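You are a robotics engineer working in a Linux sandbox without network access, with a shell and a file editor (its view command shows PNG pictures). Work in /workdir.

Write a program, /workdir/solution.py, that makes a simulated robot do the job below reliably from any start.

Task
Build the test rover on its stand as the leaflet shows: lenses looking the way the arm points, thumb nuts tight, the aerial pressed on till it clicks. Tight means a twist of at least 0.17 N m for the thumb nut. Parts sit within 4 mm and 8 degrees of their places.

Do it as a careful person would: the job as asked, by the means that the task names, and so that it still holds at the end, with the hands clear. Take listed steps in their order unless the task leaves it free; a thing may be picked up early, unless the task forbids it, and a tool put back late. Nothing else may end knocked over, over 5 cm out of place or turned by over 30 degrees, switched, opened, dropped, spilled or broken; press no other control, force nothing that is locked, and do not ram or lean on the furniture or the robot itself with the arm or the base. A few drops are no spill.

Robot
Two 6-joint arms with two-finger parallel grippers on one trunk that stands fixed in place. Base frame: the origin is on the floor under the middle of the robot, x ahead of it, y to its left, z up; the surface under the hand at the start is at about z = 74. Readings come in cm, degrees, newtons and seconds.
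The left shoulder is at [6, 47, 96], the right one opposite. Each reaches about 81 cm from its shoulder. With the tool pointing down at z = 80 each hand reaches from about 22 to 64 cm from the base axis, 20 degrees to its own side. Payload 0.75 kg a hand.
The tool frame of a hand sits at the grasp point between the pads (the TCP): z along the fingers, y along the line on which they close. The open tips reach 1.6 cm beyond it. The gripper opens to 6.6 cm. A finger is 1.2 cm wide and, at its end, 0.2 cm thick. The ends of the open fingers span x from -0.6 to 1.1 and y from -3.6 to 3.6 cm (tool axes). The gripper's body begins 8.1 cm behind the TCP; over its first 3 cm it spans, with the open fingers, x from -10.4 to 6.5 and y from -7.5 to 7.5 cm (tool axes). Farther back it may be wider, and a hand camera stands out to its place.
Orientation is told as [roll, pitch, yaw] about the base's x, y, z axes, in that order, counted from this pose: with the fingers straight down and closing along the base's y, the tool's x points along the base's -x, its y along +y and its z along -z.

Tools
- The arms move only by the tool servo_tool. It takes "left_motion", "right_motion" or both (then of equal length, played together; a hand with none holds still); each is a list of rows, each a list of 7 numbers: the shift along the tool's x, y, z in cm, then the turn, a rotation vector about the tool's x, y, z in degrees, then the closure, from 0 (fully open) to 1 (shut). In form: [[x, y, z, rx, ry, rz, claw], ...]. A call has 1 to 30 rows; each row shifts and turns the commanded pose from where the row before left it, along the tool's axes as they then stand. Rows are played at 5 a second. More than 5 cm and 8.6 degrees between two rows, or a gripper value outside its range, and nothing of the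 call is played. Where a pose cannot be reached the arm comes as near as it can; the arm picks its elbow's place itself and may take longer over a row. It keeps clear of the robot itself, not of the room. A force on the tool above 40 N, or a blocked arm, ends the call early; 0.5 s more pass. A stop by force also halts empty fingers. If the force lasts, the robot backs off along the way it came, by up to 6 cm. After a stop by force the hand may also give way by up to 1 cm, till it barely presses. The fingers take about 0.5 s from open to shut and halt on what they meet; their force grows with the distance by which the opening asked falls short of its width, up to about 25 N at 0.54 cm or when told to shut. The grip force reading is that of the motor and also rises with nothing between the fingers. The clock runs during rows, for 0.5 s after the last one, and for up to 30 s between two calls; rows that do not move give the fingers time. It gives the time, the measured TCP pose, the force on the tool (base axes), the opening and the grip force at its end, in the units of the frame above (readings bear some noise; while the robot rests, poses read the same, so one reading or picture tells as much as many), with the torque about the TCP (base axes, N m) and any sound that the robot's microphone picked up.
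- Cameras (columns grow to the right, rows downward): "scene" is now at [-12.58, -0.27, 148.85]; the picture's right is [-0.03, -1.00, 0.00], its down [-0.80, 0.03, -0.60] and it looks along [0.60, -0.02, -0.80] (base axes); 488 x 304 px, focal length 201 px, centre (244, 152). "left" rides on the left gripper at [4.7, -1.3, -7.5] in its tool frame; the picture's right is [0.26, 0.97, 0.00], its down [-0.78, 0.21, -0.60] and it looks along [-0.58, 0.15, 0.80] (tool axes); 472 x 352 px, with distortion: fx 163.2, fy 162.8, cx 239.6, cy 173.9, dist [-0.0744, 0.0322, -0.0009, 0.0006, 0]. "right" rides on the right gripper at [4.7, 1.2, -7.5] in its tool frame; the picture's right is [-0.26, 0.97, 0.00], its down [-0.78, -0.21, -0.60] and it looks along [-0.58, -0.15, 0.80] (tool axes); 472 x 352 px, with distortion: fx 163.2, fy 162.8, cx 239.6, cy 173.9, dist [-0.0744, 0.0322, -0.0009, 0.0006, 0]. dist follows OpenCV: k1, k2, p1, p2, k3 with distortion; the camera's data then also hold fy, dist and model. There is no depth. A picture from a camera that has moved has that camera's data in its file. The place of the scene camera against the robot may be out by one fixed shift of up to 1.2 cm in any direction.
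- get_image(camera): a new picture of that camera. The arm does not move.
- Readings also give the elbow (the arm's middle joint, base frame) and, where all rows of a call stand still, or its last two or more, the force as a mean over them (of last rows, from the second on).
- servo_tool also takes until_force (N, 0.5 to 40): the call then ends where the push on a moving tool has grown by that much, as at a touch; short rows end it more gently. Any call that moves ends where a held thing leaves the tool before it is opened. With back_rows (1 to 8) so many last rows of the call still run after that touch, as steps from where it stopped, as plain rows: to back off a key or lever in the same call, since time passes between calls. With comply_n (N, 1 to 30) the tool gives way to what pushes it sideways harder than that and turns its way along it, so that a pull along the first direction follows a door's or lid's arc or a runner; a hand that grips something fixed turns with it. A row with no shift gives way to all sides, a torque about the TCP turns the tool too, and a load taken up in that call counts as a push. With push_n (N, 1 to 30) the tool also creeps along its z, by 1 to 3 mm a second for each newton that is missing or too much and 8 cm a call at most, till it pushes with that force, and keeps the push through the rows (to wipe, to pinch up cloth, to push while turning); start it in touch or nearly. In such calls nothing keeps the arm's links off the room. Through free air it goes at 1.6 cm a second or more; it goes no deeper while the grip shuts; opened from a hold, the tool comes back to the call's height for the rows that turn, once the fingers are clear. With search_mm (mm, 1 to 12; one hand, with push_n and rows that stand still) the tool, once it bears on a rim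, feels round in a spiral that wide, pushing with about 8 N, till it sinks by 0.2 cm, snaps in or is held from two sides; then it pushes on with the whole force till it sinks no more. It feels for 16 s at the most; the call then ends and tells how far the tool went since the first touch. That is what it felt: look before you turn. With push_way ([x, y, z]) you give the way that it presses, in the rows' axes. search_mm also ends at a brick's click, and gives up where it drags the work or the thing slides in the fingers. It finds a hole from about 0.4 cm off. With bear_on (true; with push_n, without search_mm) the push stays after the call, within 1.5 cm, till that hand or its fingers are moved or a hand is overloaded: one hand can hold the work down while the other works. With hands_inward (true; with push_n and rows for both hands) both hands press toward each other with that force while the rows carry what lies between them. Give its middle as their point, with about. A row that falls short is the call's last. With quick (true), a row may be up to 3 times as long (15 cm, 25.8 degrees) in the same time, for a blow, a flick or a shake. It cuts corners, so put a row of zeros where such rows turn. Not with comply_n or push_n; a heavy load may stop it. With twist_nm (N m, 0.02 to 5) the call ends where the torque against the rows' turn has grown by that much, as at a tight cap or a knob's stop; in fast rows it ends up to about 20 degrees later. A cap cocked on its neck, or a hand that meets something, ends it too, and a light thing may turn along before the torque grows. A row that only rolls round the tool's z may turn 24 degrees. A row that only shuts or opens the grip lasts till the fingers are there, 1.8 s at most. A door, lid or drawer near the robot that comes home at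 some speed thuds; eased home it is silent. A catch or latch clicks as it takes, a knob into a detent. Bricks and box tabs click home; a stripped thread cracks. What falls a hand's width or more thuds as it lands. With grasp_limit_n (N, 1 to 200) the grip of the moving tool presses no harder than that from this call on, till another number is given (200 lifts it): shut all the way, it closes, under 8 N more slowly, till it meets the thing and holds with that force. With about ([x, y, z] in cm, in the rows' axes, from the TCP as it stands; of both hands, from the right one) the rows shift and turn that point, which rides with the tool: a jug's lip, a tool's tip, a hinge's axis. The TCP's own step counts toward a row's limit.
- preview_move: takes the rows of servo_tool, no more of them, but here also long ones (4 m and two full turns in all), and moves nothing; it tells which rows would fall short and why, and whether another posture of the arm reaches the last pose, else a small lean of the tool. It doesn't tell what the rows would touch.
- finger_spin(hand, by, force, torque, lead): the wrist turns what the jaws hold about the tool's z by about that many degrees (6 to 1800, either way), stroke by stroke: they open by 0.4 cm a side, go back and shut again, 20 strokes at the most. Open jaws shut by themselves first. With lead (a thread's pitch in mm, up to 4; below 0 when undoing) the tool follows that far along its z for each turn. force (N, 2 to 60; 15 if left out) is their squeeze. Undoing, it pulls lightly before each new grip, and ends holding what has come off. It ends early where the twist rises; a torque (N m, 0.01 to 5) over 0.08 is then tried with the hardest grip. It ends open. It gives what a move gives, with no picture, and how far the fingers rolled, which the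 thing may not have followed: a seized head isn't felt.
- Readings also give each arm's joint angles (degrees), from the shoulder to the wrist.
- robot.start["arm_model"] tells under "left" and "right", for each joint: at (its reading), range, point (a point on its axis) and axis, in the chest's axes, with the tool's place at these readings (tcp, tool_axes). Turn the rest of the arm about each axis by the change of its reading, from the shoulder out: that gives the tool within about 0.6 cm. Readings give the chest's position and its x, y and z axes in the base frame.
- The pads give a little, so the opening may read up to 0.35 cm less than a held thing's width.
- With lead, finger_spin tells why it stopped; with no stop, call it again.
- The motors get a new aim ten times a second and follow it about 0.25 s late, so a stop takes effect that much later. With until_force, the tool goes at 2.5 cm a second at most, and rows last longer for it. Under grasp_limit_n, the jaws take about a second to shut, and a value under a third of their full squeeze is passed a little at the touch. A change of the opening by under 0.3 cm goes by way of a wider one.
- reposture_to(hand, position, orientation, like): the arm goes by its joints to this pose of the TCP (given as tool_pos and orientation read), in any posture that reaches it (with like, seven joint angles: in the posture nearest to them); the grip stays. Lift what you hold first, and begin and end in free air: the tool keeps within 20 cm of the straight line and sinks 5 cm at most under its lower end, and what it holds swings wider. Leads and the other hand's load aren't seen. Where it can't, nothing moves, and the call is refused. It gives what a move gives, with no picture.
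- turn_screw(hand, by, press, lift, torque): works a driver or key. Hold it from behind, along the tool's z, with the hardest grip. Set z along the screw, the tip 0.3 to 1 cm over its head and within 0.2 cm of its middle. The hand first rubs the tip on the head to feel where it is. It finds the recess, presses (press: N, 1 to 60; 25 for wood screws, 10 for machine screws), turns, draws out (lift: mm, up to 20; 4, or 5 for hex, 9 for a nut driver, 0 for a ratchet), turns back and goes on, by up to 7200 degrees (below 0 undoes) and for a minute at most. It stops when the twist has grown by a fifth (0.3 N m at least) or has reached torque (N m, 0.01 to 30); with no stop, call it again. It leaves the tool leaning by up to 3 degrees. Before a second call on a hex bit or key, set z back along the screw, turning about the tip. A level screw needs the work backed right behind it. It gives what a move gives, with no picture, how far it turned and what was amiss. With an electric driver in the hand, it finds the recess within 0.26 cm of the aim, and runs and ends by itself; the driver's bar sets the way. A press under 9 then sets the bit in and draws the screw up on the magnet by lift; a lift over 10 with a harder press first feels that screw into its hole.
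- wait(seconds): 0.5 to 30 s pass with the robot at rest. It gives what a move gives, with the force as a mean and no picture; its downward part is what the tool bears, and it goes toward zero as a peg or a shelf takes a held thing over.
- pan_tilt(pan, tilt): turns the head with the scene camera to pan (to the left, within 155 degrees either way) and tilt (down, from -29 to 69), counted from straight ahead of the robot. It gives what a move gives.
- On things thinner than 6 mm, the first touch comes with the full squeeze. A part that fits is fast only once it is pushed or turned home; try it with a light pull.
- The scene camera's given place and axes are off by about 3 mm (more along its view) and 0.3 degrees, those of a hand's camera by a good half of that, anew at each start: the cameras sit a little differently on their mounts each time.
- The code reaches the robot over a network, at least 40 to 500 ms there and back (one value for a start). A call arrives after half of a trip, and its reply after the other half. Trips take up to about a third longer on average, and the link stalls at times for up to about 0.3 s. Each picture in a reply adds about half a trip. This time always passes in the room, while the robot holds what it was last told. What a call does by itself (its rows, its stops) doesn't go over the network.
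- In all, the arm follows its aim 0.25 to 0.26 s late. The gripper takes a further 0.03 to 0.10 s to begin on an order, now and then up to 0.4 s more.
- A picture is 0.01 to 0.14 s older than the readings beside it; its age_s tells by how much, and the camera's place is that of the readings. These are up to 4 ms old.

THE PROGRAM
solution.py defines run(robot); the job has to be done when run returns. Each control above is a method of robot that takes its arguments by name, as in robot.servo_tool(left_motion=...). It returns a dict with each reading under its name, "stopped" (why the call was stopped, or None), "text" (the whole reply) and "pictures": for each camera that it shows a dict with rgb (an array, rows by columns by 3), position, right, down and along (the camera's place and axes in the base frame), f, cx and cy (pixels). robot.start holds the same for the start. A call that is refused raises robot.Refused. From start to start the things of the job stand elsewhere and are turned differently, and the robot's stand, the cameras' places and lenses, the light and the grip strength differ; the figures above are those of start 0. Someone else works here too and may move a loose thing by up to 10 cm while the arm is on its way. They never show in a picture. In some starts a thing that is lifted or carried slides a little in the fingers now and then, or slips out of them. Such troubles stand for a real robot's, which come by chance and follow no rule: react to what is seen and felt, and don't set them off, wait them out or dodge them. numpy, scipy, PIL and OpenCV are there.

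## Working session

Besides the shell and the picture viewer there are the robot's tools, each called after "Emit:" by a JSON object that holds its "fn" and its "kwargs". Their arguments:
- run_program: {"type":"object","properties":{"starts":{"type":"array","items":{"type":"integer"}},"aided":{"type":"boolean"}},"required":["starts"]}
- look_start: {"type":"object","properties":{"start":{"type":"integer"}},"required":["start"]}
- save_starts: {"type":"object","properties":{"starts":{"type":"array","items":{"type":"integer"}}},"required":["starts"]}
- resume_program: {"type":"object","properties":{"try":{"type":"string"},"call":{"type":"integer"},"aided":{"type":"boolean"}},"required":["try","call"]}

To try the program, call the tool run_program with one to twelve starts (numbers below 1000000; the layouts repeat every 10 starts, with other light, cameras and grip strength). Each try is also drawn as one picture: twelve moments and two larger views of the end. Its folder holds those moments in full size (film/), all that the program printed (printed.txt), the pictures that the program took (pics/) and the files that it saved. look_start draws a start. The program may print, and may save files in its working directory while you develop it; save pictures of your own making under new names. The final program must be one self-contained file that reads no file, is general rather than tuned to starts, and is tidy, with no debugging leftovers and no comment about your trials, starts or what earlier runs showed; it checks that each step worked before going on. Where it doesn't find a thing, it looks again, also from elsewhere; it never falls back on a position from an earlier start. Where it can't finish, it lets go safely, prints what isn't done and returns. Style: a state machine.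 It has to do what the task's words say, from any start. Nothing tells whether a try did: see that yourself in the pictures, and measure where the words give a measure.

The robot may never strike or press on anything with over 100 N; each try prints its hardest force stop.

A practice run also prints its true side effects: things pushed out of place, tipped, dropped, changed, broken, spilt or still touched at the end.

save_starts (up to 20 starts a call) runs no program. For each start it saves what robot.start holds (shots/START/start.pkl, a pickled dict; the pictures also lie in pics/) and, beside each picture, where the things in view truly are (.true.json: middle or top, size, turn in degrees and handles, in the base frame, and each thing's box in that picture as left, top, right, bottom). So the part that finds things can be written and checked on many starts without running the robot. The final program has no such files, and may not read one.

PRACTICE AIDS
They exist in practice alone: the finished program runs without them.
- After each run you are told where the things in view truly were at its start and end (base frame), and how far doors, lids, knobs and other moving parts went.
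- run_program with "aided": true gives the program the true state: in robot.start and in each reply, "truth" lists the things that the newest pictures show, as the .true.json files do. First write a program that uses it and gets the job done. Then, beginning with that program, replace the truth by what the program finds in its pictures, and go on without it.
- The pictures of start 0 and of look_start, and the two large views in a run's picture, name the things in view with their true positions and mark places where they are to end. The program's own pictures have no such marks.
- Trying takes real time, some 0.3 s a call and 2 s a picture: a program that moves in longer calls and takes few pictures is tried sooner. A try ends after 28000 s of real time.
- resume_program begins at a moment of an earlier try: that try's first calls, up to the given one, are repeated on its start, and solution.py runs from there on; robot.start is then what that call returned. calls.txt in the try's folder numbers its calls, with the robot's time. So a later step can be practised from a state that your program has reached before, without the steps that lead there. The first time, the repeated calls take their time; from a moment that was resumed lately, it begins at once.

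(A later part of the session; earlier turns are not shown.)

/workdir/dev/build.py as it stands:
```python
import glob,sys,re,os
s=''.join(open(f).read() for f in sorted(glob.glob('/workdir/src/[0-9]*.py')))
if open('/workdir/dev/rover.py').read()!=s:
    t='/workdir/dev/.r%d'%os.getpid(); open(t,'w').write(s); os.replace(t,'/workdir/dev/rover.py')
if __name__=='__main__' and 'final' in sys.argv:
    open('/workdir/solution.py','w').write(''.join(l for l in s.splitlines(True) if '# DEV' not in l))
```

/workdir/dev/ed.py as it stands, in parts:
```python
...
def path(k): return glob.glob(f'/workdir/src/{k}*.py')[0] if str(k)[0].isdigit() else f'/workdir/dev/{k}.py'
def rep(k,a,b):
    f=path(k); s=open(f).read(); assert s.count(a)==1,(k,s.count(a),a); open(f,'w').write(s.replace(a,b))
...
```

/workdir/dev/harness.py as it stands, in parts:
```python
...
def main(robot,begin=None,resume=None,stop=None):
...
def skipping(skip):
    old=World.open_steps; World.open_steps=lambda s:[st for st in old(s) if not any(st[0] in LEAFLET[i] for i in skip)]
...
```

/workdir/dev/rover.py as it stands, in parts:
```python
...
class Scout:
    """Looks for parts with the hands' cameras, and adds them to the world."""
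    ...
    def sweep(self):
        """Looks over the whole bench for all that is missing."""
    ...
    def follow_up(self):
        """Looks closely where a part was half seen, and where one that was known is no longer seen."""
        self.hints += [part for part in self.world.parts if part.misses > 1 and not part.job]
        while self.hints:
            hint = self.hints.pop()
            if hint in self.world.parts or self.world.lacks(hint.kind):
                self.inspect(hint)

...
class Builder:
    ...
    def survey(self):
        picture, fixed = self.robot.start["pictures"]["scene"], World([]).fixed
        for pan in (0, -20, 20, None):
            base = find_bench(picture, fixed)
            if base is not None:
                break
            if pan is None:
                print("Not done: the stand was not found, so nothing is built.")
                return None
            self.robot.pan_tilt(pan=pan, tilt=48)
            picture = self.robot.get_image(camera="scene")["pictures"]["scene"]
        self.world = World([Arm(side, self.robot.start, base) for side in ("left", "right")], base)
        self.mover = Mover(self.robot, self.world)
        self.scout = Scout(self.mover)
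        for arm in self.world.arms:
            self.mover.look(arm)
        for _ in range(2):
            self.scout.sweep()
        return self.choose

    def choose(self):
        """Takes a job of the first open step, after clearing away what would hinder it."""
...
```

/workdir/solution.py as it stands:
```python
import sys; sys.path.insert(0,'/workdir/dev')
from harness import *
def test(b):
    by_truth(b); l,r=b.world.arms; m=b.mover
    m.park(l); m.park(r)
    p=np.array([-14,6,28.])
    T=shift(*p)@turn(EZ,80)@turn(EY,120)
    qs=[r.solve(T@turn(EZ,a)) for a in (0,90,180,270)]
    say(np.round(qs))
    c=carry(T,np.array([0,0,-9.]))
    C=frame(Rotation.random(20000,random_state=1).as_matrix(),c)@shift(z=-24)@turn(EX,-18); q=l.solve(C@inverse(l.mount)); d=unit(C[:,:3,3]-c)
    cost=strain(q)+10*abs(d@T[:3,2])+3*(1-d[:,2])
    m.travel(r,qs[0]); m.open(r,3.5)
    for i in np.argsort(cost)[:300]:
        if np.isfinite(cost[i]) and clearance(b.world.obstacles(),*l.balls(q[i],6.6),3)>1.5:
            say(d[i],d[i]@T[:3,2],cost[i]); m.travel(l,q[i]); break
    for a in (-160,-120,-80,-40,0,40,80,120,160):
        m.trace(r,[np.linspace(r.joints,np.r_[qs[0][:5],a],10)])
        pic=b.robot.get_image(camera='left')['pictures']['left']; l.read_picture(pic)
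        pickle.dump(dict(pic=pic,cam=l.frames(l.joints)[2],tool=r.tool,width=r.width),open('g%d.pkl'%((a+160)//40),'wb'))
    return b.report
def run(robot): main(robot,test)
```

```bash
cd /workdir; cat src/75_move.py src/78_scout.py src/50_arm.py; cat dev/dry.py dev/harness.py
```

```text
# ---------------------------------------------------------------- moving


class Stopped(Trouble):
    """The robot has ended a motion early."""


def claw_for(width):
    return float(np.clip(0.988 - width / 6.76, 0, 1))


def straight(arm, start, end):
    """Joint angles along the straight way between two poses of the tool."""
    twists = np.outer(np.linspace(0, 1, 10), twist_between(start, end, start[:3, 3]))
    path = arm.solve(screw(twists, start[:3, 3]) @ start)
    if abs(np.diff(path, axis=0)).max() > 25:
        raise Trouble("out of reach")
    return path


class Mover:
    """The robot's controls, in terms of true poses on the bench."""

    def __init__(self, robot, world):
        self.robot, self.world, self.reply, self.heard = robot, world, None, ""

    def call(self, control, **arguments):
        self.reply = getattr(self.robot, control)(**arguments)
        self.heard += "".join(line for line in self.reply["text"].splitlines() if line.startswith("heard"))
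        for arm in self.world.arms:
            arm.read(self.reply)
        self.world.follow_hands()

    def anchor(self, arm):
        """Gives the arm an aim that is known exactly, which relative rows alone cannot."""
        arm.bias, arm.adrift = np.zeros(6), False
        arm.aim = np.clip(arm.aim_for(arm.joints, 0), *JOINT_ENDS)
        tool = arm.shoulder @ links(arm.aim)[2]
        angles = Rotation.from_matrix(tool[:3, :3] * (-1, 1, -1)).as_euler("xyz", degrees=True)
        self.call("reposture_to", hand=arm.side, position=tool[:3, 3].tolist(), orientation=angles.tolist())

    def send(self, arm, aims, claws=None, **options):
        """Takes the arm's aim through these joint angles, a row for each."""
        aims, rows = np.vstack([arm.aim, np.clip(aims, *JOINT_ENDS)]), []
        claws = np.broadcast_to(arm.claw if claws is None else claws, len(aims) - 1)
        poses, longest = links(aims)[2], 2.95 if options.get("quick") else 0.98
        for step, claw in zip(inverse(poses[:-1]) @ poses[1:], claws):
            twist = twist_between(np.eye(4), step, np.zeros(3))
            count = 1 + int(max(norm(twist[3:]) / 5, np.degrees(norm(twist[:3])) / 8.6) / longest)
            rows += [np.r_[twist[3:] @ rotation_by(twist[:3] * n / count) / count, np.degrees(twist[:3]) / count,
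                           claw].tolist() for n in range(count)]
        for first in range(0, len(rows), 30):
            self.call("servo_tool", **{arm.side + "_motion": rows[first:first + 30]}, **options)
            arm.aim, arm.claw = aims[-1], claws[-1]
            if "stopped in row" in self.reply["text"] or "out of reach" in self.reply["text"] or self.reply["stopped"]:
                arm.aim, arm.adrift = arm.joints, True
                if arm.part and "left the tool" in self.reply["text"]:
                    arm.part.misses, arm.part = 2, None
                raise Stopped(self.reply["stopped"] or "the arm fell short")

    def trace(self, arm, paths, pace=1.0, free=True, **options):
        """Follows paths of joint angles one after the other, easing into and out of each."""
        joints = [arm.joints[None]]
        for path, pace in zip(paths, np.broadcast_to(pace, len(paths))):
            poses = links(path)[2]
            lengths = np.r_[0, np.maximum(norm(np.diff(poses[:, :3, 3], axis=0), axis=1) / 4,
                                          angle_between(poses[1:], poses[:-1]) / 8).cumsum()] / pace
            speeds = np.ones(int(lengths[-1]) + 2)
            speeds[[0, -1]] = 0.4
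            marks = speeds.cumsum() * lengths[-1] / speeds.sum()
            joints.append(np.transpose([np.interp(marks, lengths, column) for column in path.T]))
        joints = np.vstack(joints)
        changes = joints[1:] - joints[np.maximum(np.arange(len(joints) - 1) - 1, 0)]
        changes[-1] = joints[-1] - paths[-1][len(paths[-1]) // 2]
        self.send(arm, arm.aim_for(joints[1:], changes), **options)
        if free:
            arm.learn_bias(changes[-1])

    def travel(self, arm, joints):
        if arm.adrift:
            self.anchor(arm)
        stops = [arm.joints] + free_path(self.world, arm, joints)
        self.trace(arm, [np.linspace(a, b, 20) for a, b in zip(stops, stops[1:])])

    def slide(self, arm, tool, pace=0.3, free=True):
        """Moves the tool along a straight line."""
        self.trace(arm, [straight(arm, arm.tool, tool)], pace, free)

    def settle(self, arm, tool, point, back, within, tries):
        """Backs off and comes again till a point that rides with the tool is near enough to its place.

        Friction swallows small corrections, but it stops the joints alike if they come the same way.
        """
        for _ in range(tries):
            if norm(twist_between(tool, arm.tool, point)[3:] / within) < 1:
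                return
            behind = shift(*back) @ tool
            self.trace(arm, [straight(arm, arm.tool, behind), straight(arm, behind, tool)], 0.2)
        if norm(twist_between(tool, arm.tool, point)[3:]) > 0.7:
            raise Trouble("something is in the way")

    def press(self, arm, point, newtons):
        """Leans straight down on a point with this much more force."""
        torques = -newtons / 100 * np.degrees(arm.sway(1, point)[5, :6])
        self.send(arm, np.linspace(arm.aim, arm.aim + torques / STIFFNESS, 3 + int(abs(newtons) / 4))[1:])

    def wiggle(self, arm, radius, turns=3):
        """Lets the wrist lead the tool round in a spiral, out and back in."""
        angles = np.arange(1, 6 * turns + 1) * np.pi / 3
        sizes = np.degrees(radius / HAND) * np.sin(angles / turns / 2) ** 2
        swing = np.zeros((len(angles), 6))
        swing[:, 3] = sizes * np.cos(angles) / max(np.sin(np.radians(arm.joints[4])), 0.4)
        swing[:, 4] = sizes * np.sin(angles)
        swing[:, 5] = 2 * sizes * np.sin(1.5 * angles)
        self.send(arm, arm.aim + swing)

    def open(self, arm, width):
        if abs(claw_for(width) - arm.claw) > 0.05:
            self.send(arm, [arm.aim], claw_for(width))

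    def park(self, arm):
        if abs(arm.joints - PARKED)[:3].max() > 8:
            self.travel(arm, np.r_[PARKED[:5], arm.joints[5]])

    def withdraw(self, arm):
        """Takes a hand that is among things the way that clears them best."""
        if not arm.part and arm.claw == 1:
            self.open(arm, arm.width + PLAY)
        other, bodies = self.world.other(arm), self.world.obstacles(arm.part)
        others, sizes = other.balls(other.joints, other.width)

        def gaps(joints):
            centres, radii = arm.balls(joints, arm.width, True)
            apart = [(cdist(each, others) - sizes - radii[:, None]).min() for each in centres]
            return np.minimum(clearance(bodies, centres, radii, 3), apart)

        if gaps(arm.joints[None])[0] < 1.5:
            back = -arm.tool[:3, 2]
            ways = unit([EZ, back, EZ + back] if arm.part else [back, EZ + back, EZ])
            paths = np.clip(arm.solve(frame(position=ways[:, None] * np.c_[:6]) @ arm.tool), *JOINT_ENDS)
            merits = [gaps(path).mean() - 0.2 * n - abs(path - arm.joints).max() / 100 for n, path in enumerate(paths)]
            self.trace(arm, [paths[np.argmax(merits)]], 0.3)

    def look(self, arm):
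        picture = self.robot.get_image(camera=arm.side)["pictures"][arm.side]
        return self.world.observe(arm, self.world.view_from(arm, picture))


class Scout:
    """Looks for parts with the hands' cameras, and adds them to the world."""

    BY_SIZE = CHASSIS, DECK, WING, LEG, BATTERY, COMPUTER, CORER, DISH, MAST, WHIP, HEAD, NUT
    ROUND = (-16, 10), (4, 12), (4, 38), (-6, 26), (-16, 40)

    def __init__(self, mover):
        self.mover, self.world, self.hints = mover, mover.world, []

    def view(self, point, distance, before=()):
        """A list with one view of a point, or an empty one."""
        def effort(arm):
            return norm(arm.root[:3, 3] - point) + 0.3 * norm(arm.tool[:3, 3] - point)

        for arm in sorted(self.world.arms, key=effort):
            goal = vantage(self.world, arm, point, distance, [view.centre for view in before])
            if goal is not None:
                self.mover.park(self.world.other(arm))
                self.mover.travel(arm, goal)
                if not arm.part:
                    self.mover.open(arm, WIDE_OPEN)
                contour = self.mover.look(arm)
                return [contour.view] if contour else []
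        return []

    def admit(self, part, sighting):
        part.pose, part.misses = sighting.pose, 0
        self.world.add(part, 4 * sighting.doubt + spread(0.5, 0.05))

    def sweep(self):
        """Looks over the whole bench for all that is missing."""
        views = [view for side in (1, -1) for x, y in self.ROUND
                 for view in self.view(RANDOM.normal((x, side * y, 1), (1, 2, 0)), 31)]
        evidence = [Evidence(view, self.world.obstacles()) for view in views]
        for kind in self.BY_SIZE if views else ():
            while self.world.lacks(kind):
                sighting = sight(kind, evidence)
                if not (sighting and sighting.sure):
                    self.hints += [Part(kind, sighting.pose)] if sighting else []
                    break
                self.admit(Part(kind, None), sighting)
                for each in evidence:
                    each.cover(self.world.parts[-1])

    def follow_up(self):
        """Looks closely where a part was half seen, and where one that was known is no longer seen."""
        self.hints += [part for part in self.world.parts if part.misses > 1 and not part.job]
        while self.hints:
            hint = self.hints.pop()
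            if hint in self.world.parts or self.world.lacks(hint.kind):
                self.inspect(hint)

    def inspect(self, part):
        """Looks afresh, from several sides, for a part near the place that it had. Tells whether it is found."""
        if part in self.world.parts:
            self.world.remove(part)
        views, evidence, sighting = [], [], None
        for distance in (24, 25, 27, 33):
            near = sighting and sighting.sure
            views += self.view(carry(sighting.pose if near else part.pose, part.shape.middle), distance, views)
            evidence += [Evidence(view, self.world.obstacles()) for view in views[len(evidence):]]
            if len(views) > 1:
                sighting = sight(part.kind, evidence, [part.pose])
                if sighting and sighting.sure and (near or sighting.backing > 0.8 and sighting.pose[2, 2] > 0.9):
                    break
        if sighting and sighting.sure:
            self.admit(part, sighting)
        return part in self.world.parts

    def find_in_hand(self, arm, view):
        """Tries other ways in which the part may lie between the fingers. Tells whether one fits better."""
        part, evidence = arm.part, [Evidence(view, self.world.obstacles(arm.part))]
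        pads = arm.tool @ inverse(PAD) @ shift(z=0.6)
        slips = RANDOM.normal(0, (0.03, 0.5, 0.06, 0.4, 0.02, 0.5), (3000, 6)) * RANDOM.uniform(0.2, 1.5, (3000, 1))
        poses = pads @ screw(slips) @ inverse(pads) @ part.pose
        poses = distinct(part.kind, poses[np.argsort(-evidence[0].quick_scores(part.shape, poses))], 4, 8)
        poses = [*poses, *flipped(part.shape, part.pose)]
        kept, *others = (examine(part.kind, pose, spread(3, 0.15), evidence) for pose in (part.pose, *poses))
        best = max(others, key=lambda sighting: sighting.score)
        if best.backing < max(kept.backing + 0.1, 0.6) or best.score < kept.score:
            return False
        part.pose, arm.grip = best.pose, inverse(best.pose) @ arm.tool
        return True


# ---------------------------------------------------------------- the arms

UPPER_ARM, FOREARM, HAND, ELBOW_SET = 30.59, 30.0, 19.98, 11.25
LOWEST = np.array([-100, -95, 24, -165, 10, -168])
HIGHEST = np.array([100, 69, 150, 165, 121, 168])
JOINT_ENDS = LOWEST - 5, np.array([174, 69.9, 177, 174, 125.5, 174])
PARKED = np.array([0, -25, 100, 0, 100, 0.])
WIDE_OPEN = 6.6
# A joint stays this far behind its aim for friction, and by so much for each N m of weight.
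FRICTION = np.array([0.25, 0.65, 0.5, 0.15, 0.15, 0.35])
SAG = np.array([0, -0.08, 0.03, 0, -0.5, 0])
# A joint pulls with so many N m for each degree that it is off its aim.
STIFFNESS = np.array([1.2, 3, 3, 0.85, 1, 0.25])


def links(joints):
    """The frames of upper arm, forearm and tool, counted from the shoulder."""
    waist, shoulder, elbow, roll, wrist, spin = np.moveaxis(joints, -1, 0)
    upper = turn(EZ, waist) @ turn(EY, shoulder + ELBOW_SET)
    fore = upper @ shift(z=UPPER_ARM) @ turn(EY, elbow - ELBOW_SET) @ turn(EZ, roll)
    return upper, fore, fore @ shift(z=FOREARM) @ turn(EY, wrist) @ turn(EZ, spin) @ shift(z=HAND)


def joints_for(tool):
    """The joint angles that bring the tool to a pose, or stretch the arm toward it."""
    x, y, z = np.moveaxis(tool[..., :3, 3] - HAND * tool[..., :3, 2], -1, 0)
    span = np.sqrt(x * x + y * y + z * z)
    waist, slant = np.arctan2(y, x), np.arccos(z / span)
    upper, fore = (np.arccos(np.clip((a * a + span * span - b * b) / (2 * a * span), -1, 1))
                   for a, b in ((UPPER_ARM, FOREARM), (FOREARM, UPPER_ARM)))
    upper, fore = slant - upper - np.radians(ELBOW_SET), slant + fore
    x, y, z = np.moveaxis(tool[..., :3, :3], (-2, -1), (0, 1))
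    x, y = np.cos(waist) * x + np.sin(waist) * y, np.cos(waist) * y - np.sin(waist) * x
    x, z = np.cos(fore) * x - np.sin(fore) * z, np.sin(fore) * x + np.cos(fore) * z
    return np.degrees(np.stack([waist, upper, fore - upper, np.arctan2(y[2], x[2]),
                                np.arccos(np.clip(z[2], -1, 1)), np.arctan2(z[1], -z[0])], -1))


def loads(joints):
    """The torques of the arm's own weight on its joints, in N m."""
    waist, shoulder, elbow, roll, wrist, _ = np.radians(np.moveaxis(joints, -1, 0))
    out, up = np.sin(shoulder + elbow), np.cos(shoulder + elbow)
    on_elbow = 3.4 * out + 0.8 * (out * np.cos(wrist) + up * np.sin(wrist) * np.cos(roll))
    return np.stack([0 * waist, on_elbow + 5.7 * np.sin(shoulder + np.radians(ELBOW_SET)), on_elbow,
                     -0.8 * out * np.sin(wrist) * np.sin(roll),
                     0.8 * (up * np.sin(wrist) + out * np.cos(wrist) * np.cos(roll)), 0 * waist], -1)


def strain(joints):
    """A cost that grows toward the ends of the joints' ranges, and is endless beyond them."""
    room = np.minimum(joints - LOWEST, HIGHEST - joints)
    cost = (np.maximum(1 - room / (10, 8, 24, 60, 15, 25), 0) ** 2).sum(-1)
    return np.where(room.min(-1) > 0, 4 * cost, np.inf)


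def finger_balls():
    balls = []
    for z in (1.5, 1.1, 0.6, 0, -0.7, -1.5, -2.5, -3.7, -5.2, -7):
        radius, half = min(0.12 + 0.155 * (1.65 - z), 1.3), min(0.6 + 0.31 * (1.65 - z), 2.85)
        balls += [(0.25 + side * (half - radius), 1.15 * radius, z, 1.15 * radius) for side in (-1, 0, 1)]
    return np.array(balls)
< truncated lines 297-326 >
...([1e-6, 0.01, 0.03, 0.5, 0.5, 1e-6]),
                       spread(0.5, 1.1), spread(0.2, 0.17), DRIFT)

    def __init__(self, side, start, base):
        self.side, self.shoulder = side, shift(6, 47 if side == "left" else -47, 96)
        self.root, self.errors = base @ self.shoulder, np.zeros((5, 6))
        self.read(start)
        self.mount = inverse(self.shoulder @ links(self.joints)[2]) @ camera_pose(start["pictures"][side])
        self.aim, self.claw, self.bias = self.joints, 0.0, np.zeros(6)
        self.seen_at, self.adrift = self.joints, True
        self.part = self.grip = None

    def read(self, reply):
        angles = Rotation.from_euler("xyz", reply[self.side + "_orientation"], degrees=True)
        tool = frame(angles.as_matrix() * (-1, 1, -1), reply[self.side + "_tool_pos"])
        self.joints = joints_for(inverse(self.shoulder) @ tool)
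        self.width = reply[self.side + "_gripper_width"]

    def read_picture(self, picture):
        self.joints = joints_for(inverse(self.shoulder) @ camera_pose(picture) @ inverse(self.mount))

    def frames(self, joints, errors=None):
        """The true frames of forearm, tool and camera on the bench."""
        offsets, give, root, mount, drift = np.moveaxis(self.errors if errors is None else errors, -2, 0)
        _, fore, tool = links(joints + offsets + give * loads(joints))
        root = self.root @ screw(root)
        tool = root @ tool @ screw(drift)
        return root @ fore, tool, tool @ self.mount @ screw(mount)

    @property
    def tool(self):
        return self.frames(self.joints)[1]

    def solve(self, tool):
        """The readings at which the tool truly has this pose on the bench."""
        offsets, give, root, _, drift = self.errors
        joints = joints_for(inverse(self.root @ screw(root)) @ tool @ inverse(screw(drift))) - offsets
        joints -= give * loads(joints)
        return (joints + 180) % 360 - 180

    def aim_for(self, joints, change):
        """The aim that brings joints, which move by this change, to these angles."""
        return joints + SAG * loads(joints) + self.bias + FRICTION * np.tanh(change / (0.3 * FRICTION))

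    @property
    def lean(self):
        """How far the aim is from the middle of the band in which friction holds the joints."""
        return self.aim - self.aim_for(self.joints, 0)

    def learn_bias(self, change):
        """Takes note of where a motion through free air has left the joints."""
        moved = abs(change) > 0.3 * FRICTION
        expected = np.where(moved, FRICTION * np.sign(change), np.clip(self.lean, -FRICTION, FRICTION))
        self.bias = np.clip(self.bias + self.lean - expected, -1.2, 1.2)

    def sway(self, link, pivot):
        """How the tool (1) or the camera (2) twists about a pivot with each of the errors."""
        nudged = self.errors + 1e-5 * np.eye(30).reshape(30, 5, 6)
        motions = self.frames(self.joints, nudged)[link] @ inverse(self.frames(self.joints)[link])
        return np.c_[motions[:, (2, 0, 1), (1, 2, 0)], carry(motions, pivot) - pivot].T / 1e-5

    def balls(self, joints, width, laden=False):
        """Centres and radii of balls that cover hand and forearm and, if laden, what the hand holds."""
        fore, tool, _ = self.frames(joints)
        hand = hand_balls(width)
        if laden and self.part:
            hand = np.vstack([hand, np.pad(carry(inverse(self.grip), self.part.shape.hull), ((0, 0), (0, 1)))])
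        return (np.concatenate([carry(tool, hand[:, :3]), carry(fore, FOREARM_BALLS[:, :3])], -2),
                np.r_[hand[:, 3], FOREARM_BALLS[:, 3]])
# dry.py layouts : plans the whole job without a robot
from harness import *
NUTS={0:[(11.9,1.9),(7.7,-11.7)],1:[(8.2,8.3),(-.7,47)],2:[(9.2,2.2),(-23.1,20.1,1)],3:[(10.7,-11),(-24,7.7,1)],4:[(-24.6,9.3),(9.9,2.8)],5:[(8.2,-4.8),(-25.2,25.9)],6:[(10.4,.7),(9.2,9.5)],7:[(1.5,47.8),(10.6,-14.5)],8:[(7.8,12)],9:[(-7.6,14.2),(-12.2,14.7)]}
FOUND={0:'018_start10',1:'019_start11',2:'019_start12',4:'018_start14',5:'018_start15',6:'018_start16',9:'018_start19'}
start=pickle.load(open('/workdir/shots/0/start.pkl','rb'))
import harness; harness.say=lambda *a:None
class No:
    def __getattr__(s,k): return lambda *a,**k:True
def dry(s):
    b=Builder(None); b.world=w=world_of(s,start); b.scout=b.mover=No()
    for p in list(w.parts):
        if p.kind is NUT or s in FOUND: w.remove(p)
    if s in FOUND:
        for n,T in pickle.load(open('/workdir/runs/%s/found.pkl'%FOUND[s],'rb')): w.add(Part(KINDS[n],T),RESTING)
    else:
        for n in NUTS[s]: w.add(Part(NUT,shift(n[0],n[1],ground_under(np.array(n[:2])))@(shift(z=1.22)@turn(EY,90) if n[2:] else np.eye(4))),RESTING)
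        if w.lacks(WHIP): w.add(Part(WHIP,shift(-17,-8)),RESTING)
    st=b.choose; out=[]
    while st not in(b.finish,):
        try:
            if st==b.search:
                out.append('MISSING '+b.job.kind.name); p=Part(b.job.kind,w.seat(b.job)); p.job=b.job; p.fast=True; w.add(p,RESTING); st=b.choose
            elif st==b.pick:
                r=b.route; c=(b.route_to_seat(b.part,b.job)[0] if b.purpose==FIT else 0)
                out.append('%s%s %s%s'%(['','*','RAKE '][b.purpose],b.part.name.split()[-1],'>'.join('%s%.0f%s'%(x.arm.side[0],np.degrees(np.arccos(np.clip(-(x.station.pose@x.grip)[2,2],-1,1))),' _^'[x.station.role-1].strip()) for x in r),'(%.0f)'%c if c>14 else ''))
                if b.purpose==RAKE:
                    n=b.stranded
                    while n.pushes<8 and Planner(w,n).pick_cost()>=7: n.pose=shift(*6*rake_line(w,n)[:3,0])@n.pose; n.pushes+=1
                    out[-1]+=' x%d'%n.pushes
                else:
                    b.part.pose=r[-1].station.pose
                    if b.purpose==FIT: b.part.job=b.job; b.part.fast=True
                    else: out[-1]+='@%d,%d'%tuple(b.part.centre[:2])
                st=b.choose
            else: st=st()
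        except Trouble as t:
            out.append('TROUBLE %s %s'%(b.part.name,b.part.centre.round())); b.part.moves+=1; st=b.choose
            if b.purpose==FIT and b.part.moves>2: b.part.pose=w.seat(b.job); b.part.job=b.job; b.part.fast=True
    print(s,', '.join(out),flush=True)
if __name__=='__main__':
    for s in sys.argv[1:]: dry(int(s))
# development wrapper: logging, truth-based finding, checkpoints
import sys,os,pickle,time,json,glob,traceback; sys.path.insert(0,'/workdir/dev')
from rover import *
import rover
np.set_printoptions(precision=2,suppress=True,linewidth=220)
K={'rover chassis':CHASSIS,'wheel leg':LEG,'rover battery':BATTERY,'rover computer':COMPUTER,'rover deck':DECK,'solar wing':WING,'camera mast':MAST,'camera head':HEAD,'dish aerial':DISH,'coring arm':CORER,'thumb nut':NUT,'whip aerial':WHIP}
KINDS={k.name:k for k in list(K.values())+[NUT,WHIP]}
T0=time.time(); G={'n':0,'pic':0,'truth':None,'B':None,'t':0}; LOG=[]
def say(*a): print('[%d %ds %ds]'%(G['n'],G['t'],time.time()-T0),*a,flush=True)
class Spy:
    def __init__(s,r): s.r=r; s.start=r.start; s.Refused=r.Refused
    def __getattr__(s,k):
        def f(**a):
            r=getattr(s.r,k)(**a); G['n']+=1; G['t']=r.get('time',G['t'])
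            if r.get('truth'):
                old=[t for t in G['truth'] or [] if t['name'] not in [x['name'] for x in r['truth']] or (t['name'] in('wheel leg','solar wing') and t not in r['truth'])]; G['truth']=r['truth']+old[:30]
            if k=='get_image': G['last']=r['pictures'][a['camera']]
            if r.get('stopped'): say('STOPPED',r['stopped'])
            odd=[l for l in r['text'].split('\n') if l and not l.startswith(('left_','right_','time','chest','head pan','left joints','right joints','truth','stops so far','stopped in'))]
            if odd and k!='get_image': say('TEXT',odd)
            return r
        return f
def tw(a,b,p): t=twist_between(a,b,p); return np.r_[np.degrees(t[:3]).round(1),t[3:]]
def true_of(part):
    c=[t for t in G['truth'] or [] if K.get(t['name']) is part.kind]
    if not c or G['B'] is None: return ''
    p=carry(G['B'],part.centre); t=min(c,key=lambda t:norm(t['centre']-p))
    return 'est-true %s yaw %.0f/%.0f tilt %.0f/%.0f'%(p-t['centre'],np.degrees(np.arctan2(part.pose[1,0],part.pose[0,0])),t['yaw'],np.degrees(np.arccos(min(1,part.pose[2,2]))),t['tilt'])
def wrap(cls,name):
    def deco(f):
        old=getattr(cls,name); setattr(cls,name,lambda s,*a,**k:f(old,s,*a,**k))
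    return deco
@wrap(Mover,'send')
def _(old,s,arm,aims,*a,**k):
    q0,a0=arm.joints,arm.aim
    try: return old(s,arm,aims,*a,**k)
    finally: LOG.append(dict(n=G['n'],side=arm.side,q0=q0,a0=a0,aims=np.array(aims),q=arm.joints,held=arm.part and arm.part.name,by=sys._getframe(2).f_code.co_name,F=s.reply[arm.side+'_contact_force'],M=s.reply[arm.side+'_moment']))
def force(s,arm): return 'F%s M%s'%(np.round(s.reply[arm.side+'_contact_force']).astype(int),np.array(s.reply[arm.side+'_moment']))
for nm in('slide','settle'):
    def f(old,s,arm,tool,*a,nm=nm,**k):
        r=old(s,arm,tool,*a,**k); say('   ',nm,arm.side[0],'err',tw(tool,arm.tool,a[0] if nm=='settle' else tool[:3,3]),force(s,arm),seat_err()); return r
    wrap(Mover,nm)(f)
def seat_err():
    b=G['builder']
    if not b.part or not b.job: return ''
    e=tw(b.world.nearest_seat(b.job,b.part.pose),b.part.pose,b.part.pose[:3,3]); return 'seat%s'%e if norm(e[3:5])<2 else ''
@wrap(Mover,'wiggle')
def _(old,s,arm,*a): old(s,arm,*a); say('    wiggle',a,force(s,arm),seat_err())
@wrap(Mover,'press')
def _(old,s,arm,p,n): old(s,arm,p,n); say('    press',n,force(s,arm),seat_err())
@wrap(Mover,'travel')
def _(old,s,arm,q): old(s,arm,q); say('    travel',arm.side,q.round().astype(int),'dq',arm.joints-q)
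OBSERVE=World.observe
@wrap(World,'observe')
def _(old,s,arm,view):
    b=G.get('builder'); part=b and b.part; p0=view.pose; q0=part and part.pose; c=old(s,arm,view); G['pic']+=1
    say('    look',G['pic'],arm.side,'none' if c is None else '%.2f'%c.backing()[0],'cam %.1f %.2f'%(angle_between(p0,view.pose),norm(p0[:3,3]-view.centre)),
        *(['%.2f/%d'%c.backing(part),'moved',tw(q0,part.pose,part.centre),true_of(part)] if part and c and part in c.bodies else []))
    pickle.dump(dict(pic=G['last'],side=arm.side,pose=view.pose,prior=p0,open=np.packbits(view.open),tool=arm.tool,width=arm.width,n=G['n'],truth=G['truth'],B=G['B'],focus=part and part in s.parts and s.parts.index(part),
        parts=[(p.name,p.pose,bool(s.holder(p)),p.job is not None) for p in s.parts]),open('p%03d.pkl'%G['pic'],'wb'))
    return c
@wrap(Planner,'route')
def _(old,s,most=3):
    t=time.time(); c,r=old(s,most)
    if most: say('  route %.1f (%.1fs)'%(c,time.time()-t),[(x.arm.side,float(x.width),'HERE SEAT REST AIR'.split()[x.station.role],'tilt %.0f'%np.degrees(np.arccos(-(x.station.pose@x.grip)[2,2]))) for x in r])
    return c,r
class P(pickle.Pickler):
    def persistent_id(s,o):
        if isinstance(o,Spy): return ('robot',)
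        if isinstance(o,Kind): return ('kind',o.name)
        if isinstance(o,Shape): return ('shape',next((k for k,v in KINDS.items() if v.shape is o),None))
class U(pickle.Unpickler):
    def persistent_load(s,i): return G.get('robot') if i[0]=='robot' else KINDS[i[1]] if i[0]=='kind' else i[1] and KINDS[i[1]].shape
def restore(f):
    b,state,g=U(open(f,'rb')).load(); G.update(g); w=World([],b.world.arms[0].root@inverse(b.world.arms[0].shoulder)); b.world.fixed,b.world.beyond=w.fixed,w.beyond; G['builder']=b
    for o in b.world.parts+[b]:
        if o.job: o.job=min((j for st in LEAFLET for j in st if j.kind is o.job.kind),key=lambda j:abs(j.x-o.job.x)+abs(j.y-o.job.y))
    return b,getattr(b,state)
def watch(b):
    for nm in 'survey choose search inspect plan pick hand_over set_down rake fit tighten click check recover finish'.split():
        if hasattr(Builder,nm):
            def f(old,s,*a,nm=nm):
                if s.world and not a: P(open('ck_%04d_%s.pkl'%(G['n'],nm),'wb')).dump((s,nm,{k:G[k] for k in('n','pic','B')}))
                say(nm.upper(),s.part and s.part.name,['','aside','rake'][s.purpose],s.job and s.job[2:4],*a)
                if G.get('stop') and G['stop'](s,nm): return None
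                r=old(s,*a)
                if nm=='check' and s.part.job: say('  SEATED?',s.part.name,tw(s.world.nearest_seat(s.job,s.part.pose),s.part.pose,s.part.pose[:3,3]))
                return r
            wrap(Builder,nm)(f)
@wrap(Scout,'admit')
def _(old,s,p,g):
    old(s,p,g); say('  admit',p.name,p.centre.round(1),'%.2f'%g.backing,true_of(p) or 'up %.2f'%p.pose[2,2])
def truth_of(s):
    seen={}
    for c in ['scene','left','right']:
        for t in json.load(open(f'/workdir/shots/{s%10}/pics/000_{c}.true.json'))['things']: seen[(t['name'],tuple(t['centre']))]=t
    return list(seen.values())
def bench_of(s):
    d=[t for t in truth_of(s) if t['name']=='rover deck'][0]['centre']; return shift(d[0]-4.5,d[1]+34,75)
def world_of(s,start):
    Bi=inverse(bench_of(s)); w=World([Arm(h,start,Bi) for h in('left','right')],Bi)
    for t in truth_of(s):
        k=K[t['name']]; w.add(Part(k,Bi@shift(*t['centre'])@turn(EZ,t['yaw'])@turn(EY,t['tilt'])@shift(*-k.shape.middle)),RESTING); w.parts[-1].odd=t['tilt']>0
    return w
def tr(t):
    say('TROUBLE',t,'in',[f.name for f in traceback.extract_tb(t.__traceback__) if 'rover' in f.filename][1:])
    G['tr']=G.get('tr',0)+1
    if G['tr']>G.get('most',99): raise SystemError
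rover.DEV_TROUBLE=tr; rover.DEV_SAY=say
@wrap(Scout,'find_in_hand')
def _(old,s,arm,v):
    g=arm.grip; r=old(s,arm,v); say('    in_hand',r,tw(np.eye(4),inverse(g)@arm.grip,np.zeros(3)),np.array([d[0] for d in DEV[-5:]])); return r
def main(robot,begin=None,resume=None,stop=None):
    G['robot']=spy=Spy(robot); G['stop']=stop; s=int(os.getcwd().split('start')[-1].split('_')[0]); G['B']=bench_of(s); G['s']=s
    watch(None)
    try:
        if resume: b,state=restore(resume)
        else: G['builder']=b=Builder(spy); state=None
        if begin: state=begin(b) or state
        b.run(state or b.survey)
    except Exception: print(traceback.format_exc()[-1500:])
    pickle.dump(LOG,open('moves.pkl','wb')); say('END cpu %.0f'%time.process_time()); print(' '*G.get('pad',3000))
def skipping(skip):
    old=World.open_steps; World.open_steps=lambda s:[st for st in old(s) if not any(st[0] in LEAFLET[i] for i in skip)]
def side_view(b,o,p,elev,dist=13,seen=()):
    C=frame(Rotation.random(9000,random_state=1).as_matrix(),p)@shift(z=-dist)@turn(EX,-18); q=o.solve(C@inverse(o.mount)); d=unit(C[:,:3,3]-p)
    c=strain(q)+abs(q-o.joints).max(1)/100+10*abs(d[:,2]-elev)+sum(4*np.maximum(d@e,0)**2 for e in seen)
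    for i in np.argsort(c)[:300]:
        if np.isfinite(c[i]) and clearance(b.world.obstacles(),*o.balls(q[i],6.6),3)>1.5: b.mover.open(o,6.6); b.mover.travel(o,q[i]); b.mover.look(o); say('SHOWN',G['pic']); return d[i]
def by_truth(b):
    b.world=world_of(G['s'],b.robot.start); b.mover=Mover(b.robot,b.world)
    b.scout=Scout(b.mover)
    for a in b.world.arms: b.mover.anchor(a); b.mover.look(a)
    return b.choose
```

View /workdir/start0/pics/000_scene.png

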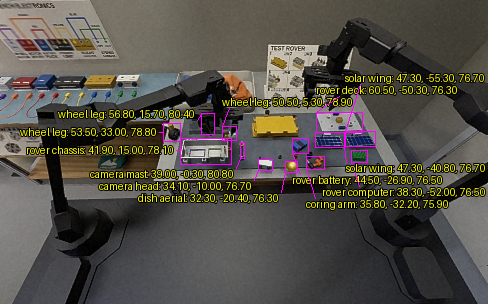

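```bash
cd /workdir; cat src/30_models.py; sed -n 62,100p src/50_arm.py; cat dev/ed.py dev/sm dev/lg
```

```text
# ---------------------------------------------------------------- models of the bench and the parts

MAT_HEIGHT = 75
MAT_SPAN = np.array([(-22, -46.5), (12, 45.5)])
TABLE_SPAN = np.array([(-29, -53), (24, 56)])
STAND_AT = (-0.44, -0.48)
SIDES = (-1, 1)


def table_model():
    return (box(TABLE, (-26.5, 60), 60, (-4, -1)) + box(BROWN, *MAT_SPAN.T, (-1, -0.1))
            + box(MAT, *MAT_SPAN.T, (-0.1, 0)))


def stand_model():
    top = 4.46
    guide = (box(YELLOW, 0.85, (0, 0.33), (top - 0.33, top + 0.46))
             + put(shift(0, 0, top + 0.35) @ turn(EX, -23.04), box(YELLOW, 0.95, (0, 0.10), (0, 0.79))))
    solids = box(YELLOW, 4.46, 10.95, (0, 1.05)) + box(YELLOW, 5.50, 9.21, (top - 0.27, top))
    for half_turn, side in itertools.product((0, 180), (-1, 1)):
        solids += put(turn(EZ, half_turn) @ shift(side * 3.20, 10.14),
                      guide + box(YELLOW, 0.83, (-1, 0), (top - 0.30, top)))
        solids += put(turn(EZ, half_turn + 90) @ shift(side * 3.88, 5.13), guide)
    for side in (-1, 1):
        solids += at(0, side * 6.01, rod(METAL, 1.21, (1, top - 1 / 10)))
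    return at(*STAND_AT, solids)


def rack_model():
    top = 8.12
    solids = box(BLACK, 1.58, 9.95, (5.99, top))
    for side in (-1, 1):
        solids += at(0, side * 3.98, box(BLACK, 1.15, 1.16, (0, 7)))
        solids += at(side * 4.68, 0, box(BLACK, 1.10, 9.46, (0, 0.41)))
    return at(4, 32, solids)


def holders_model():
    solids = (at(-17, 16, walls(BLACK, 0.93, 0.93, 0.33, (0, 1.52)))
              + at(-16.98, 8.02, box(BLACK, 0.40, 0.41, (0, 0.96)))
              + at(-16.99, -0.98, rod(BLACK, 0.79, (0, 1.17)))
              + at(-16.98, -13.99, walls(BLACK, 0.84, 0.84, 0.30, (0, 3.13))))
    slot = at(-5.28, 0, walls(BLACK, 0.64, 1.51, 0.30, (0, 1.63)))
    return solids + at(0, -49 / 2, slot) + at(0, -39, slot)


def chassis_model():
    rim, floor = 4.47, 0.42
    solids = walls(WHITE, 10, 5, 0.34, (0.1, rim)) + box(WHITE, 9.8, 4.8, (0, floor))
    solids += at(-4, 0, walls(BLUE, 3.45, 2.15, 0.3, (floor, 1.12)))
    solids += at(3.8, 0, walls(GREEN, 2.95, 2.45, 0.3, (floor, 1.12)))
    solids += at(10.53, 0, walls(ORANGE, 0.82, 0.83, 0.3, (1.8, 3.87)))
    for side in SIDES:
        solids += at(side * 8.6, 0, rod(METAL, 0.49, (floor, 4.44)) + rod(METAL, 0.28, (4, 6.27)))
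        for place in (-7.8, 0, 7.8):
            solids += at(place, side * 5.53, walls(METAL, 0.83, 0.83, 0.31, (1.8, 3.87)))
    return solids


def leg_model():
    hub = shift(0, 0, -4.82) @ turn(EX, 90)
    return (box(METAL, 0.49, 0.49, (-1.99, 0)) + box(METAL, 0.71, (-7 / 2, 0.44), (0, 0.46))
            + at(0, -3.90, rod(GOLD, 1.07, (-0.82, 1.87))) + box(METAL, 0.61, (-2.23, -1.85), (-5.36, 0))
            + put(hub, rod(BLACK, 2.91, (2.54, 5.24)) + rod(METAL, 0.37, (2, 3))))


def battery_model():
    return box(BLUE, 3.09, 1.78, (0, 2.96)) + box(BLACK, 1.2, 1.8, (0.2, 2.98))


def computer_model():
    solids = box(GREEN, 2.58, 2.08, (0, 2.35))
    for fin in range(-7, 8, 2):
        solids += at(fin * 0.31, 0, box(GREEN, 0.12, 1.89, (2, 2.96)))
    return solids


def arm_model():
    return (box(ORANGE, 0.48, 0.48, (-1.91, 0)) + box(ORANGE, 0.67, (-2, 0.42), (0, 0.55))
            + at(0, -2.11, rod(ORANGE, 0.89, (-0.59, 2.24))) + box(ORANGE, 0.41, (-6, -2), (0.82, 1.79))
            + at(0, -6.01, rod(BLACK, 0.87, (-0.52, 2.11)) + rod(METAL, 0.18, (-2.5, 0))))


def deck_model():
    top = 0.38
    solids = (box(METAL, 10, 6.3, (0, top)) + box(GOLD, 1.33, 1.14, (top, 2.55))
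              + at(-4.5, 3.02, rod(WHITE, 0.78, (top, 1.72)) + rod(BLACK, 0.44, (top, 1.74)))
              + at(-4.5, -3.4, rod(RED, 0.38, (top, 1.16)))
              + at(5, -3, walls(WHITE, 0.94, 0.94, 0.3, (top, 1.98))))
    for side in SIDES:
        solids += at(0, side * 5, walls(BLUE, 1.52, 0.62, 0.3, (top, 1.76)))
        solids += at(side * 8.6, 0, rod(BLACK, 0.35, (0.1, top + 0.01)))
    return solids


def nut_model():
    return (rod(BLACK, 1.22, (0.6, 1.78)) + rod(SLATE, 1.21, (1.7, 1.79)) + rod(BLACK, 0.8, (0, 0.6))
            + rod(BLACK, 0.3, (1, 1.8)))


def wing_model():
    top = 1 / 2
    solids = (at(0, 0.36, box(WHITE, 1.17, 3 / 10, (-3 / 2, 0))) + box(WHITE, 3 / 2, 1, (0, 3 / 2))
              + at(0, -4, box(NAVY, 6, 3, (0.26, top - 1 / 50)) + box(WHITE, 5.83, 2.82, (top - 1 / 50, top))))
    for x, y in itertools.product(range(-5, 6, 2), (-2, 0, 2)):
        solids += at(x * 0.95, y * 0.92 - 4, box(NAVY, 0.88, 0.85, (top - 1 / 100, top + 1 / 1000)))
    return solids


def mast_model():
    return (box(WHITE, 0.59, 0.59, (0, 1.7)) + rod(WHITE, 0.92, (1.7, 1.98)) + rod(WHITE, 0.7, (1.7, 10))
            + rod(GOLD, 0.89, (9.8, 10.38)) + box(METAL, 0.43, 0.43, (10, 11.57)))


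def whip_model():
    return rod(RED, 0.79, (0, 2.05)) + rod(RED, 0.79, (2.05, 2.6), 0.27) + rod(RED, 0.21, (1, 7.95))


def dish_model():
    return (rod(METAL, 0.38, (0, 2)) + rod(GOLD, 0.67, (1.5, 3.9))
            + rod(GOLD, 0.82, (3.66, 4.62), 2.49) + rod(METAL, 0.3, (4.5, 4.68)))


def head_model():
    solids = box(WHITE, 1.39, 2.68, (1.35, 3.34)) + walls(WHITE, 0.86, 0.86, 0.35, (0, 1.5))
    for side in SIDES:
        solids += put(shift(0, side * 1.7, 2.37) @ turn(EY, 90), rod(BLACK, 0.73, (1, 2.19)))
    return solids


def keep_out(base):
    """The room that the basket, the leaflet and the robot's own platform take."""
    return (box(UNKNOWN, (13, 45), (8, 60), (-1, 10.5))
            + put(shift(18, 0, -1) @ turn(EY, 26), box(UNKNOWN, (0, 20), (-45, 5), (0, 32)))
            + put(base, box(UNKNOWN, (-10, 18), 60, (70, 85.3))))
        balls += [(0.25 + side * (half - radius), 1.15 * radius, z, 1.15 * radius) for side in (-1, 0, 1)]
    return np.array(balls)


FINGER_BALLS = finger_balls()
HAND_BALLS = np.array(
    [(x, y, -10, 2.3) for x in (-1.3, 1.3) for y in (-5.7, -2.9, 0, 2.9, 5.7)]
    + [(5, y, -8.7, 2) for y in (-1.2, 1.2)] + [(-8.3, y, -11.8, 3) for y in (-1, 1)]
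    + [(-4.6, 0, -12.5, 3), (0, 0, -13.5, 4), (0, 0, -17, 3.8), (0, 0, -20, 3.8)])
FOREARM_BALLS = np.array([(0, 0, z, 3.8) for z in (0, 5, 10, 15, 20, 25)])


def hand_balls(width):
    """Balls (x, y, z, radius) that cover the hand at this opening, in the tool's frame."""
    finger = FINGER_BALLS + (0, width / 2, 0, 0)
    return np.vstack([finger, finger * (1, -1, 1, 1), HAND_BALLS])


def camera_pose(picture):
    axes = np.transpose([picture["right"], picture["down"], picture["along"]])
    return frame(Rotation.from_matrix(axes).as_matrix(), picture["position"])


class Arm:
    """One arm: its readings, and the errors by which its true pose differs from them.

    The rows of `errors` are the joints' offsets, their give under load, and twists of the arm's
    root, of the camera on its mount and of the tool. The last holds only near the present posture.
    """

    DRIFT = spread(0.35, 0.1)
    DOUBT = block_diag(np.diag([1, 1, 1, 9, 4, 7]), np.diag([1e-6, 0.01, 0.03, 0.5, 0.5, 1e-6]),
                       spread(0.5, 1.1), spread(0.2, 0.17), DRIFT)

    def __init__(self, side, start, base):
        self.side, self.shoulder = side, shift(6, 47 if side == "left" else -47, 96)
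        self.root, self.errors = base @ self.shoulder, np.zeros((5, 6))
        self.read(start)
        self.mount = inverse(self.shoulder @ links(self.joints)[2]) @ camera_pose(start["pictures"][side])
import glob,re
def path(k): return glob.glob(f'/workdir/src/{k}*.py')[0] if str(k)[0].isdigit() else f'/workdir/dev/{k}.py'
def rep(k,a,b):
    f=path(k); s=open(f).read(); assert s.count(a)==1,(k,s.count(a),a); open(f,'w').write(s.replace(a,b))
def span(s,name):
    lo=0
    for nm in name.split('.'):
        m=re.compile(r'^( *)(def|class) '+nm+r'\b',re.M).search(s,lo); assert m,name; lo=m.start()
    ind=len(m.group(1)); e=re.compile(r'\n\s*\n(?= {0,%d}\S)|\n(?= {0,%d}\S)|\n*\Z'%(ind,ind)).search(s,m.end())
    return lo,e.start()
def fn(k,name,new):
    f=path(k); s=open(f).read(); a,b=span(s,name); new=new.strip('\n')
    open(f,'w').write(s[:a]+new+s[b:] if new else s[:a].rstrip('\n')+s[b:])
def after(k,name,new):
    f=path(k); s=open(f).read(); a,b=span(s,name); open(f,'w').write(s[:b]+('\n\n' if s[a]==' ' else '\n\n\n')+new.strip('\n')+s[b:])
if __name__=='__main__':
    import sys
    for n in sys.argv[1:]:
        for f in sorted(glob.glob('/workdir/src/*.py')):
            s=open(f).read()
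            try: a,b=span(s,n); print(s[a:b])
            except AssertionError: pass
#!/bin/bash
# sm run : short summary of a run
cd /workdir/dev; ./lg $1 ${2:-0} ${3:-99999} 150 | grep -E "TROUBLE|TEXT|SEATED|END|SEARCH|in_hand True|${4:-XXX}" | grep -v "stops so far"
d=$(ls -d /workdir/runs/${1%%s*}*start${1##*s} | tail -1); grep -v "^\[" $d/printed.txt | grep -v "^ *$" | tail -${5:-7} | cut -c1-160
#!/bin/bash
# lg run from to
d=$(ls -d /workdir/runs/${1%%s*}*start${1##*s} | tail -1)
awk -v a=$2 -v b=$3 '{n=substr($1,2)+0} /^\[/ && n>=a && n<=b' $d/printed.txt | sed -E 's/^\[([0-9]+) [0-9]+s [0-9]+s\]/\1/; s/ +/ /g; s/\[ /[/g; s/ \]/]/g; s/([ [-])0\.([0-9])/\1.\2/g' | cut -c1-${4:-170}
```

```bash
cd /workdir/dev; cat > /tmp/e.py <<'E'
from ed import *
rep(80,'''        for _ in range(2):
            self.scout.sweep()
''','''        for _ in range(2):
            if any(map(self.world.lacks, Scout.BY_SIZE)):
                self.scout.sweep()
                self.scout.follow_up()
''')
E
./py /tmp/e.py; ./py build.py; time (./py dry.py 0 1 2 3 4 > /tmp/a.txt & ./py dry.py 5 6 7 8 9 >/tmp/b.txt; wait); cat /tmp/a.txt /tmp/b.txt
```

```text
0 *battery r22@-18,-44, *nut r15@-18,-26, RAKE mast r45 x1, *nut r30@-16,-22, chassis r30, leg l30_>l53^>r45_>r30(41), leg l48^>r75^>l30^>r45(44), leg l60, leg r0, leg l45, MISSING wheel leg, computer r8, battery r15, arm r75^>l83^>r45(32), deck r15, nut r15, nut r30, wing r22, wing r0, dish r30, aerial r15, mast r30, head r0
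1 *dish r15@-17,-1, RAKE mast l45 x8, chassis l23, leg l15_>r69^>l95^>r45(37), leg l45, leg l45, leg l30, leg l30, leg l15, battery r46^>l30(22), computer r38, arm l33^>r30(19), TROUBLE deck [  4. -34.   1.], TROUBLE deck [  4. -34.   1.], TROUBLE thumb nut [11. 20.  1.], nut l15, wing r59^>l53^>r90^>l52(48), wing r38, aerial l30, dish l30, mast l45, head l23_>l52
2 *head r8@8,-18, RAKE mast r60 x2, *nut r30@-18,-34, chassis l38, TROUBLE wheel leg [ 7. 32.  5.], leg l95^>r30^>l48^>r45(44), TROUBLE wheel leg [ 7. 40.  5.], leg l30_>l45, leg r45, TROUBLE wheel leg [ 7. 40.  5.], leg l15_>l30, leg l15, battery r38, computer r22, arm r90^>l44^>r15(32), deck r30, TROUBLE thumb nut [-23.  20.   0.], TROUBLE thumb nut [-23.  20.   0.], nut r15, wing r30^>l90^>r45(29), wing r15, dish r45, aerial r30, mast r30, head r8_>r22
3 *computer r8@6,-18, *head r8@-18,-26, *nut r30@-18,-34, chassis l15, leg l30^>r30(15), leg l45, leg l45, leg l45, leg l30, leg l15, battery r30, computer r15, TROUBLE coring arm [-21. -12.   1.], TROUBLE coring arm [-21. -12.   1.], deck r30, nut l75, nut r15, wing r38, wing r15, dish l45, aerial l15, mast l45, head r15
4 *computer r15@-18,-22, *arm r0@-6,18, *head r8@8,-18, *nut r15@-10,-18, chassis r22, leg l84^>r30(21), leg l68^>r60(29), leg l69^>r90^>l48^>r15(42), leg r45, leg r60, leg r45, battery r15, computer r15, arm r90^>l83^>r15(31), deck r15, nut r15, nut r15, wing r30, wing r15, dish r15, aerial r15, mast r30, head r15
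5 *dish r15@-17,-1, *nut r15@-18,-32, chassis r30, leg r15, leg l85^>r45(36), leg l48^>r75^>l30^>r45(45), leg l30_>l60(19), leg l45, MISSING wheel leg, battery r15, computer r8, arm r56^>l109^>r30(32), deck r15, nut r15, nut r30, wing r23, wing r0, aerial r15, mast r30, dish r30, head r22
6 *head l15@-10,20, RAKE mast l45 x2, RAKE mast l30 x1, *nut r30@-18,-40, chassis l15, leg l48^>r30(16), leg l45, leg l30, leg l45, leg l15, leg l15, battery r22, computer r22, arm r75^>l44^>r15(33), deck r30, nut l15, nut r15, wing r38, wing r15, dish r45, aerial l15, mast l45, head r52
7 *arm r15@-18,-34, chassis r45, leg l53^>r45_>r30_>r45(43), leg l30_>l53^>r45_>r30(41), leg l48^>r75^>l30^>r30(42), leg l60, leg l45, leg r30, battery r23, computer r15, arm r90^>l83^>r45(31), deck r15, nut l60, nut r15, wing r22, wing r0, dish r30, aerial r15, mast r30, head r22
8 *battery r22@-18,-42, *dish l15@-17,-1, chassis l15, leg l15, leg l45_>r45(18), leg l45, leg l45, leg l45, leg l30, computer r15, battery r30, TROUBLE coring arm [-25. -29.  -0.], TROUBLE coring arm [-25. -29.  -0.], deck r30, nut l30, MISSING thumb nut, wing r38, wing r15, aerial l15, mast l45, dish l30, head r30
9 *head r15@6,-18, chassis l38, leg l56^>r30^>l48^>r45(44), leg l30_>r83^>l95^>r30(32), TROUBLE wheel leg [ 7. 32.  5.], leg l60, TROUBLE wheel leg [ 7. 32.  5.], leg l30, leg l30, battery r38, computer r22, arm r15, deck r30, nut l15_>r15(14), nut l30, wing r30^>l90^>r45(30), wing r22, dish r45, aerial r30, mast r30, head r22_>r23
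real	2m1.840s
user	3m35.692s
sys	0m8.312s
```

```bash
cd /workdir; cat > solution.py <<'E'
import sys; sys.path.insert(0,'/workdir/dev')
from harness import *
def run(robot):
    skipping((1,2)); G['most']=8
    main(robot)
E
```

```text
(no output)
```

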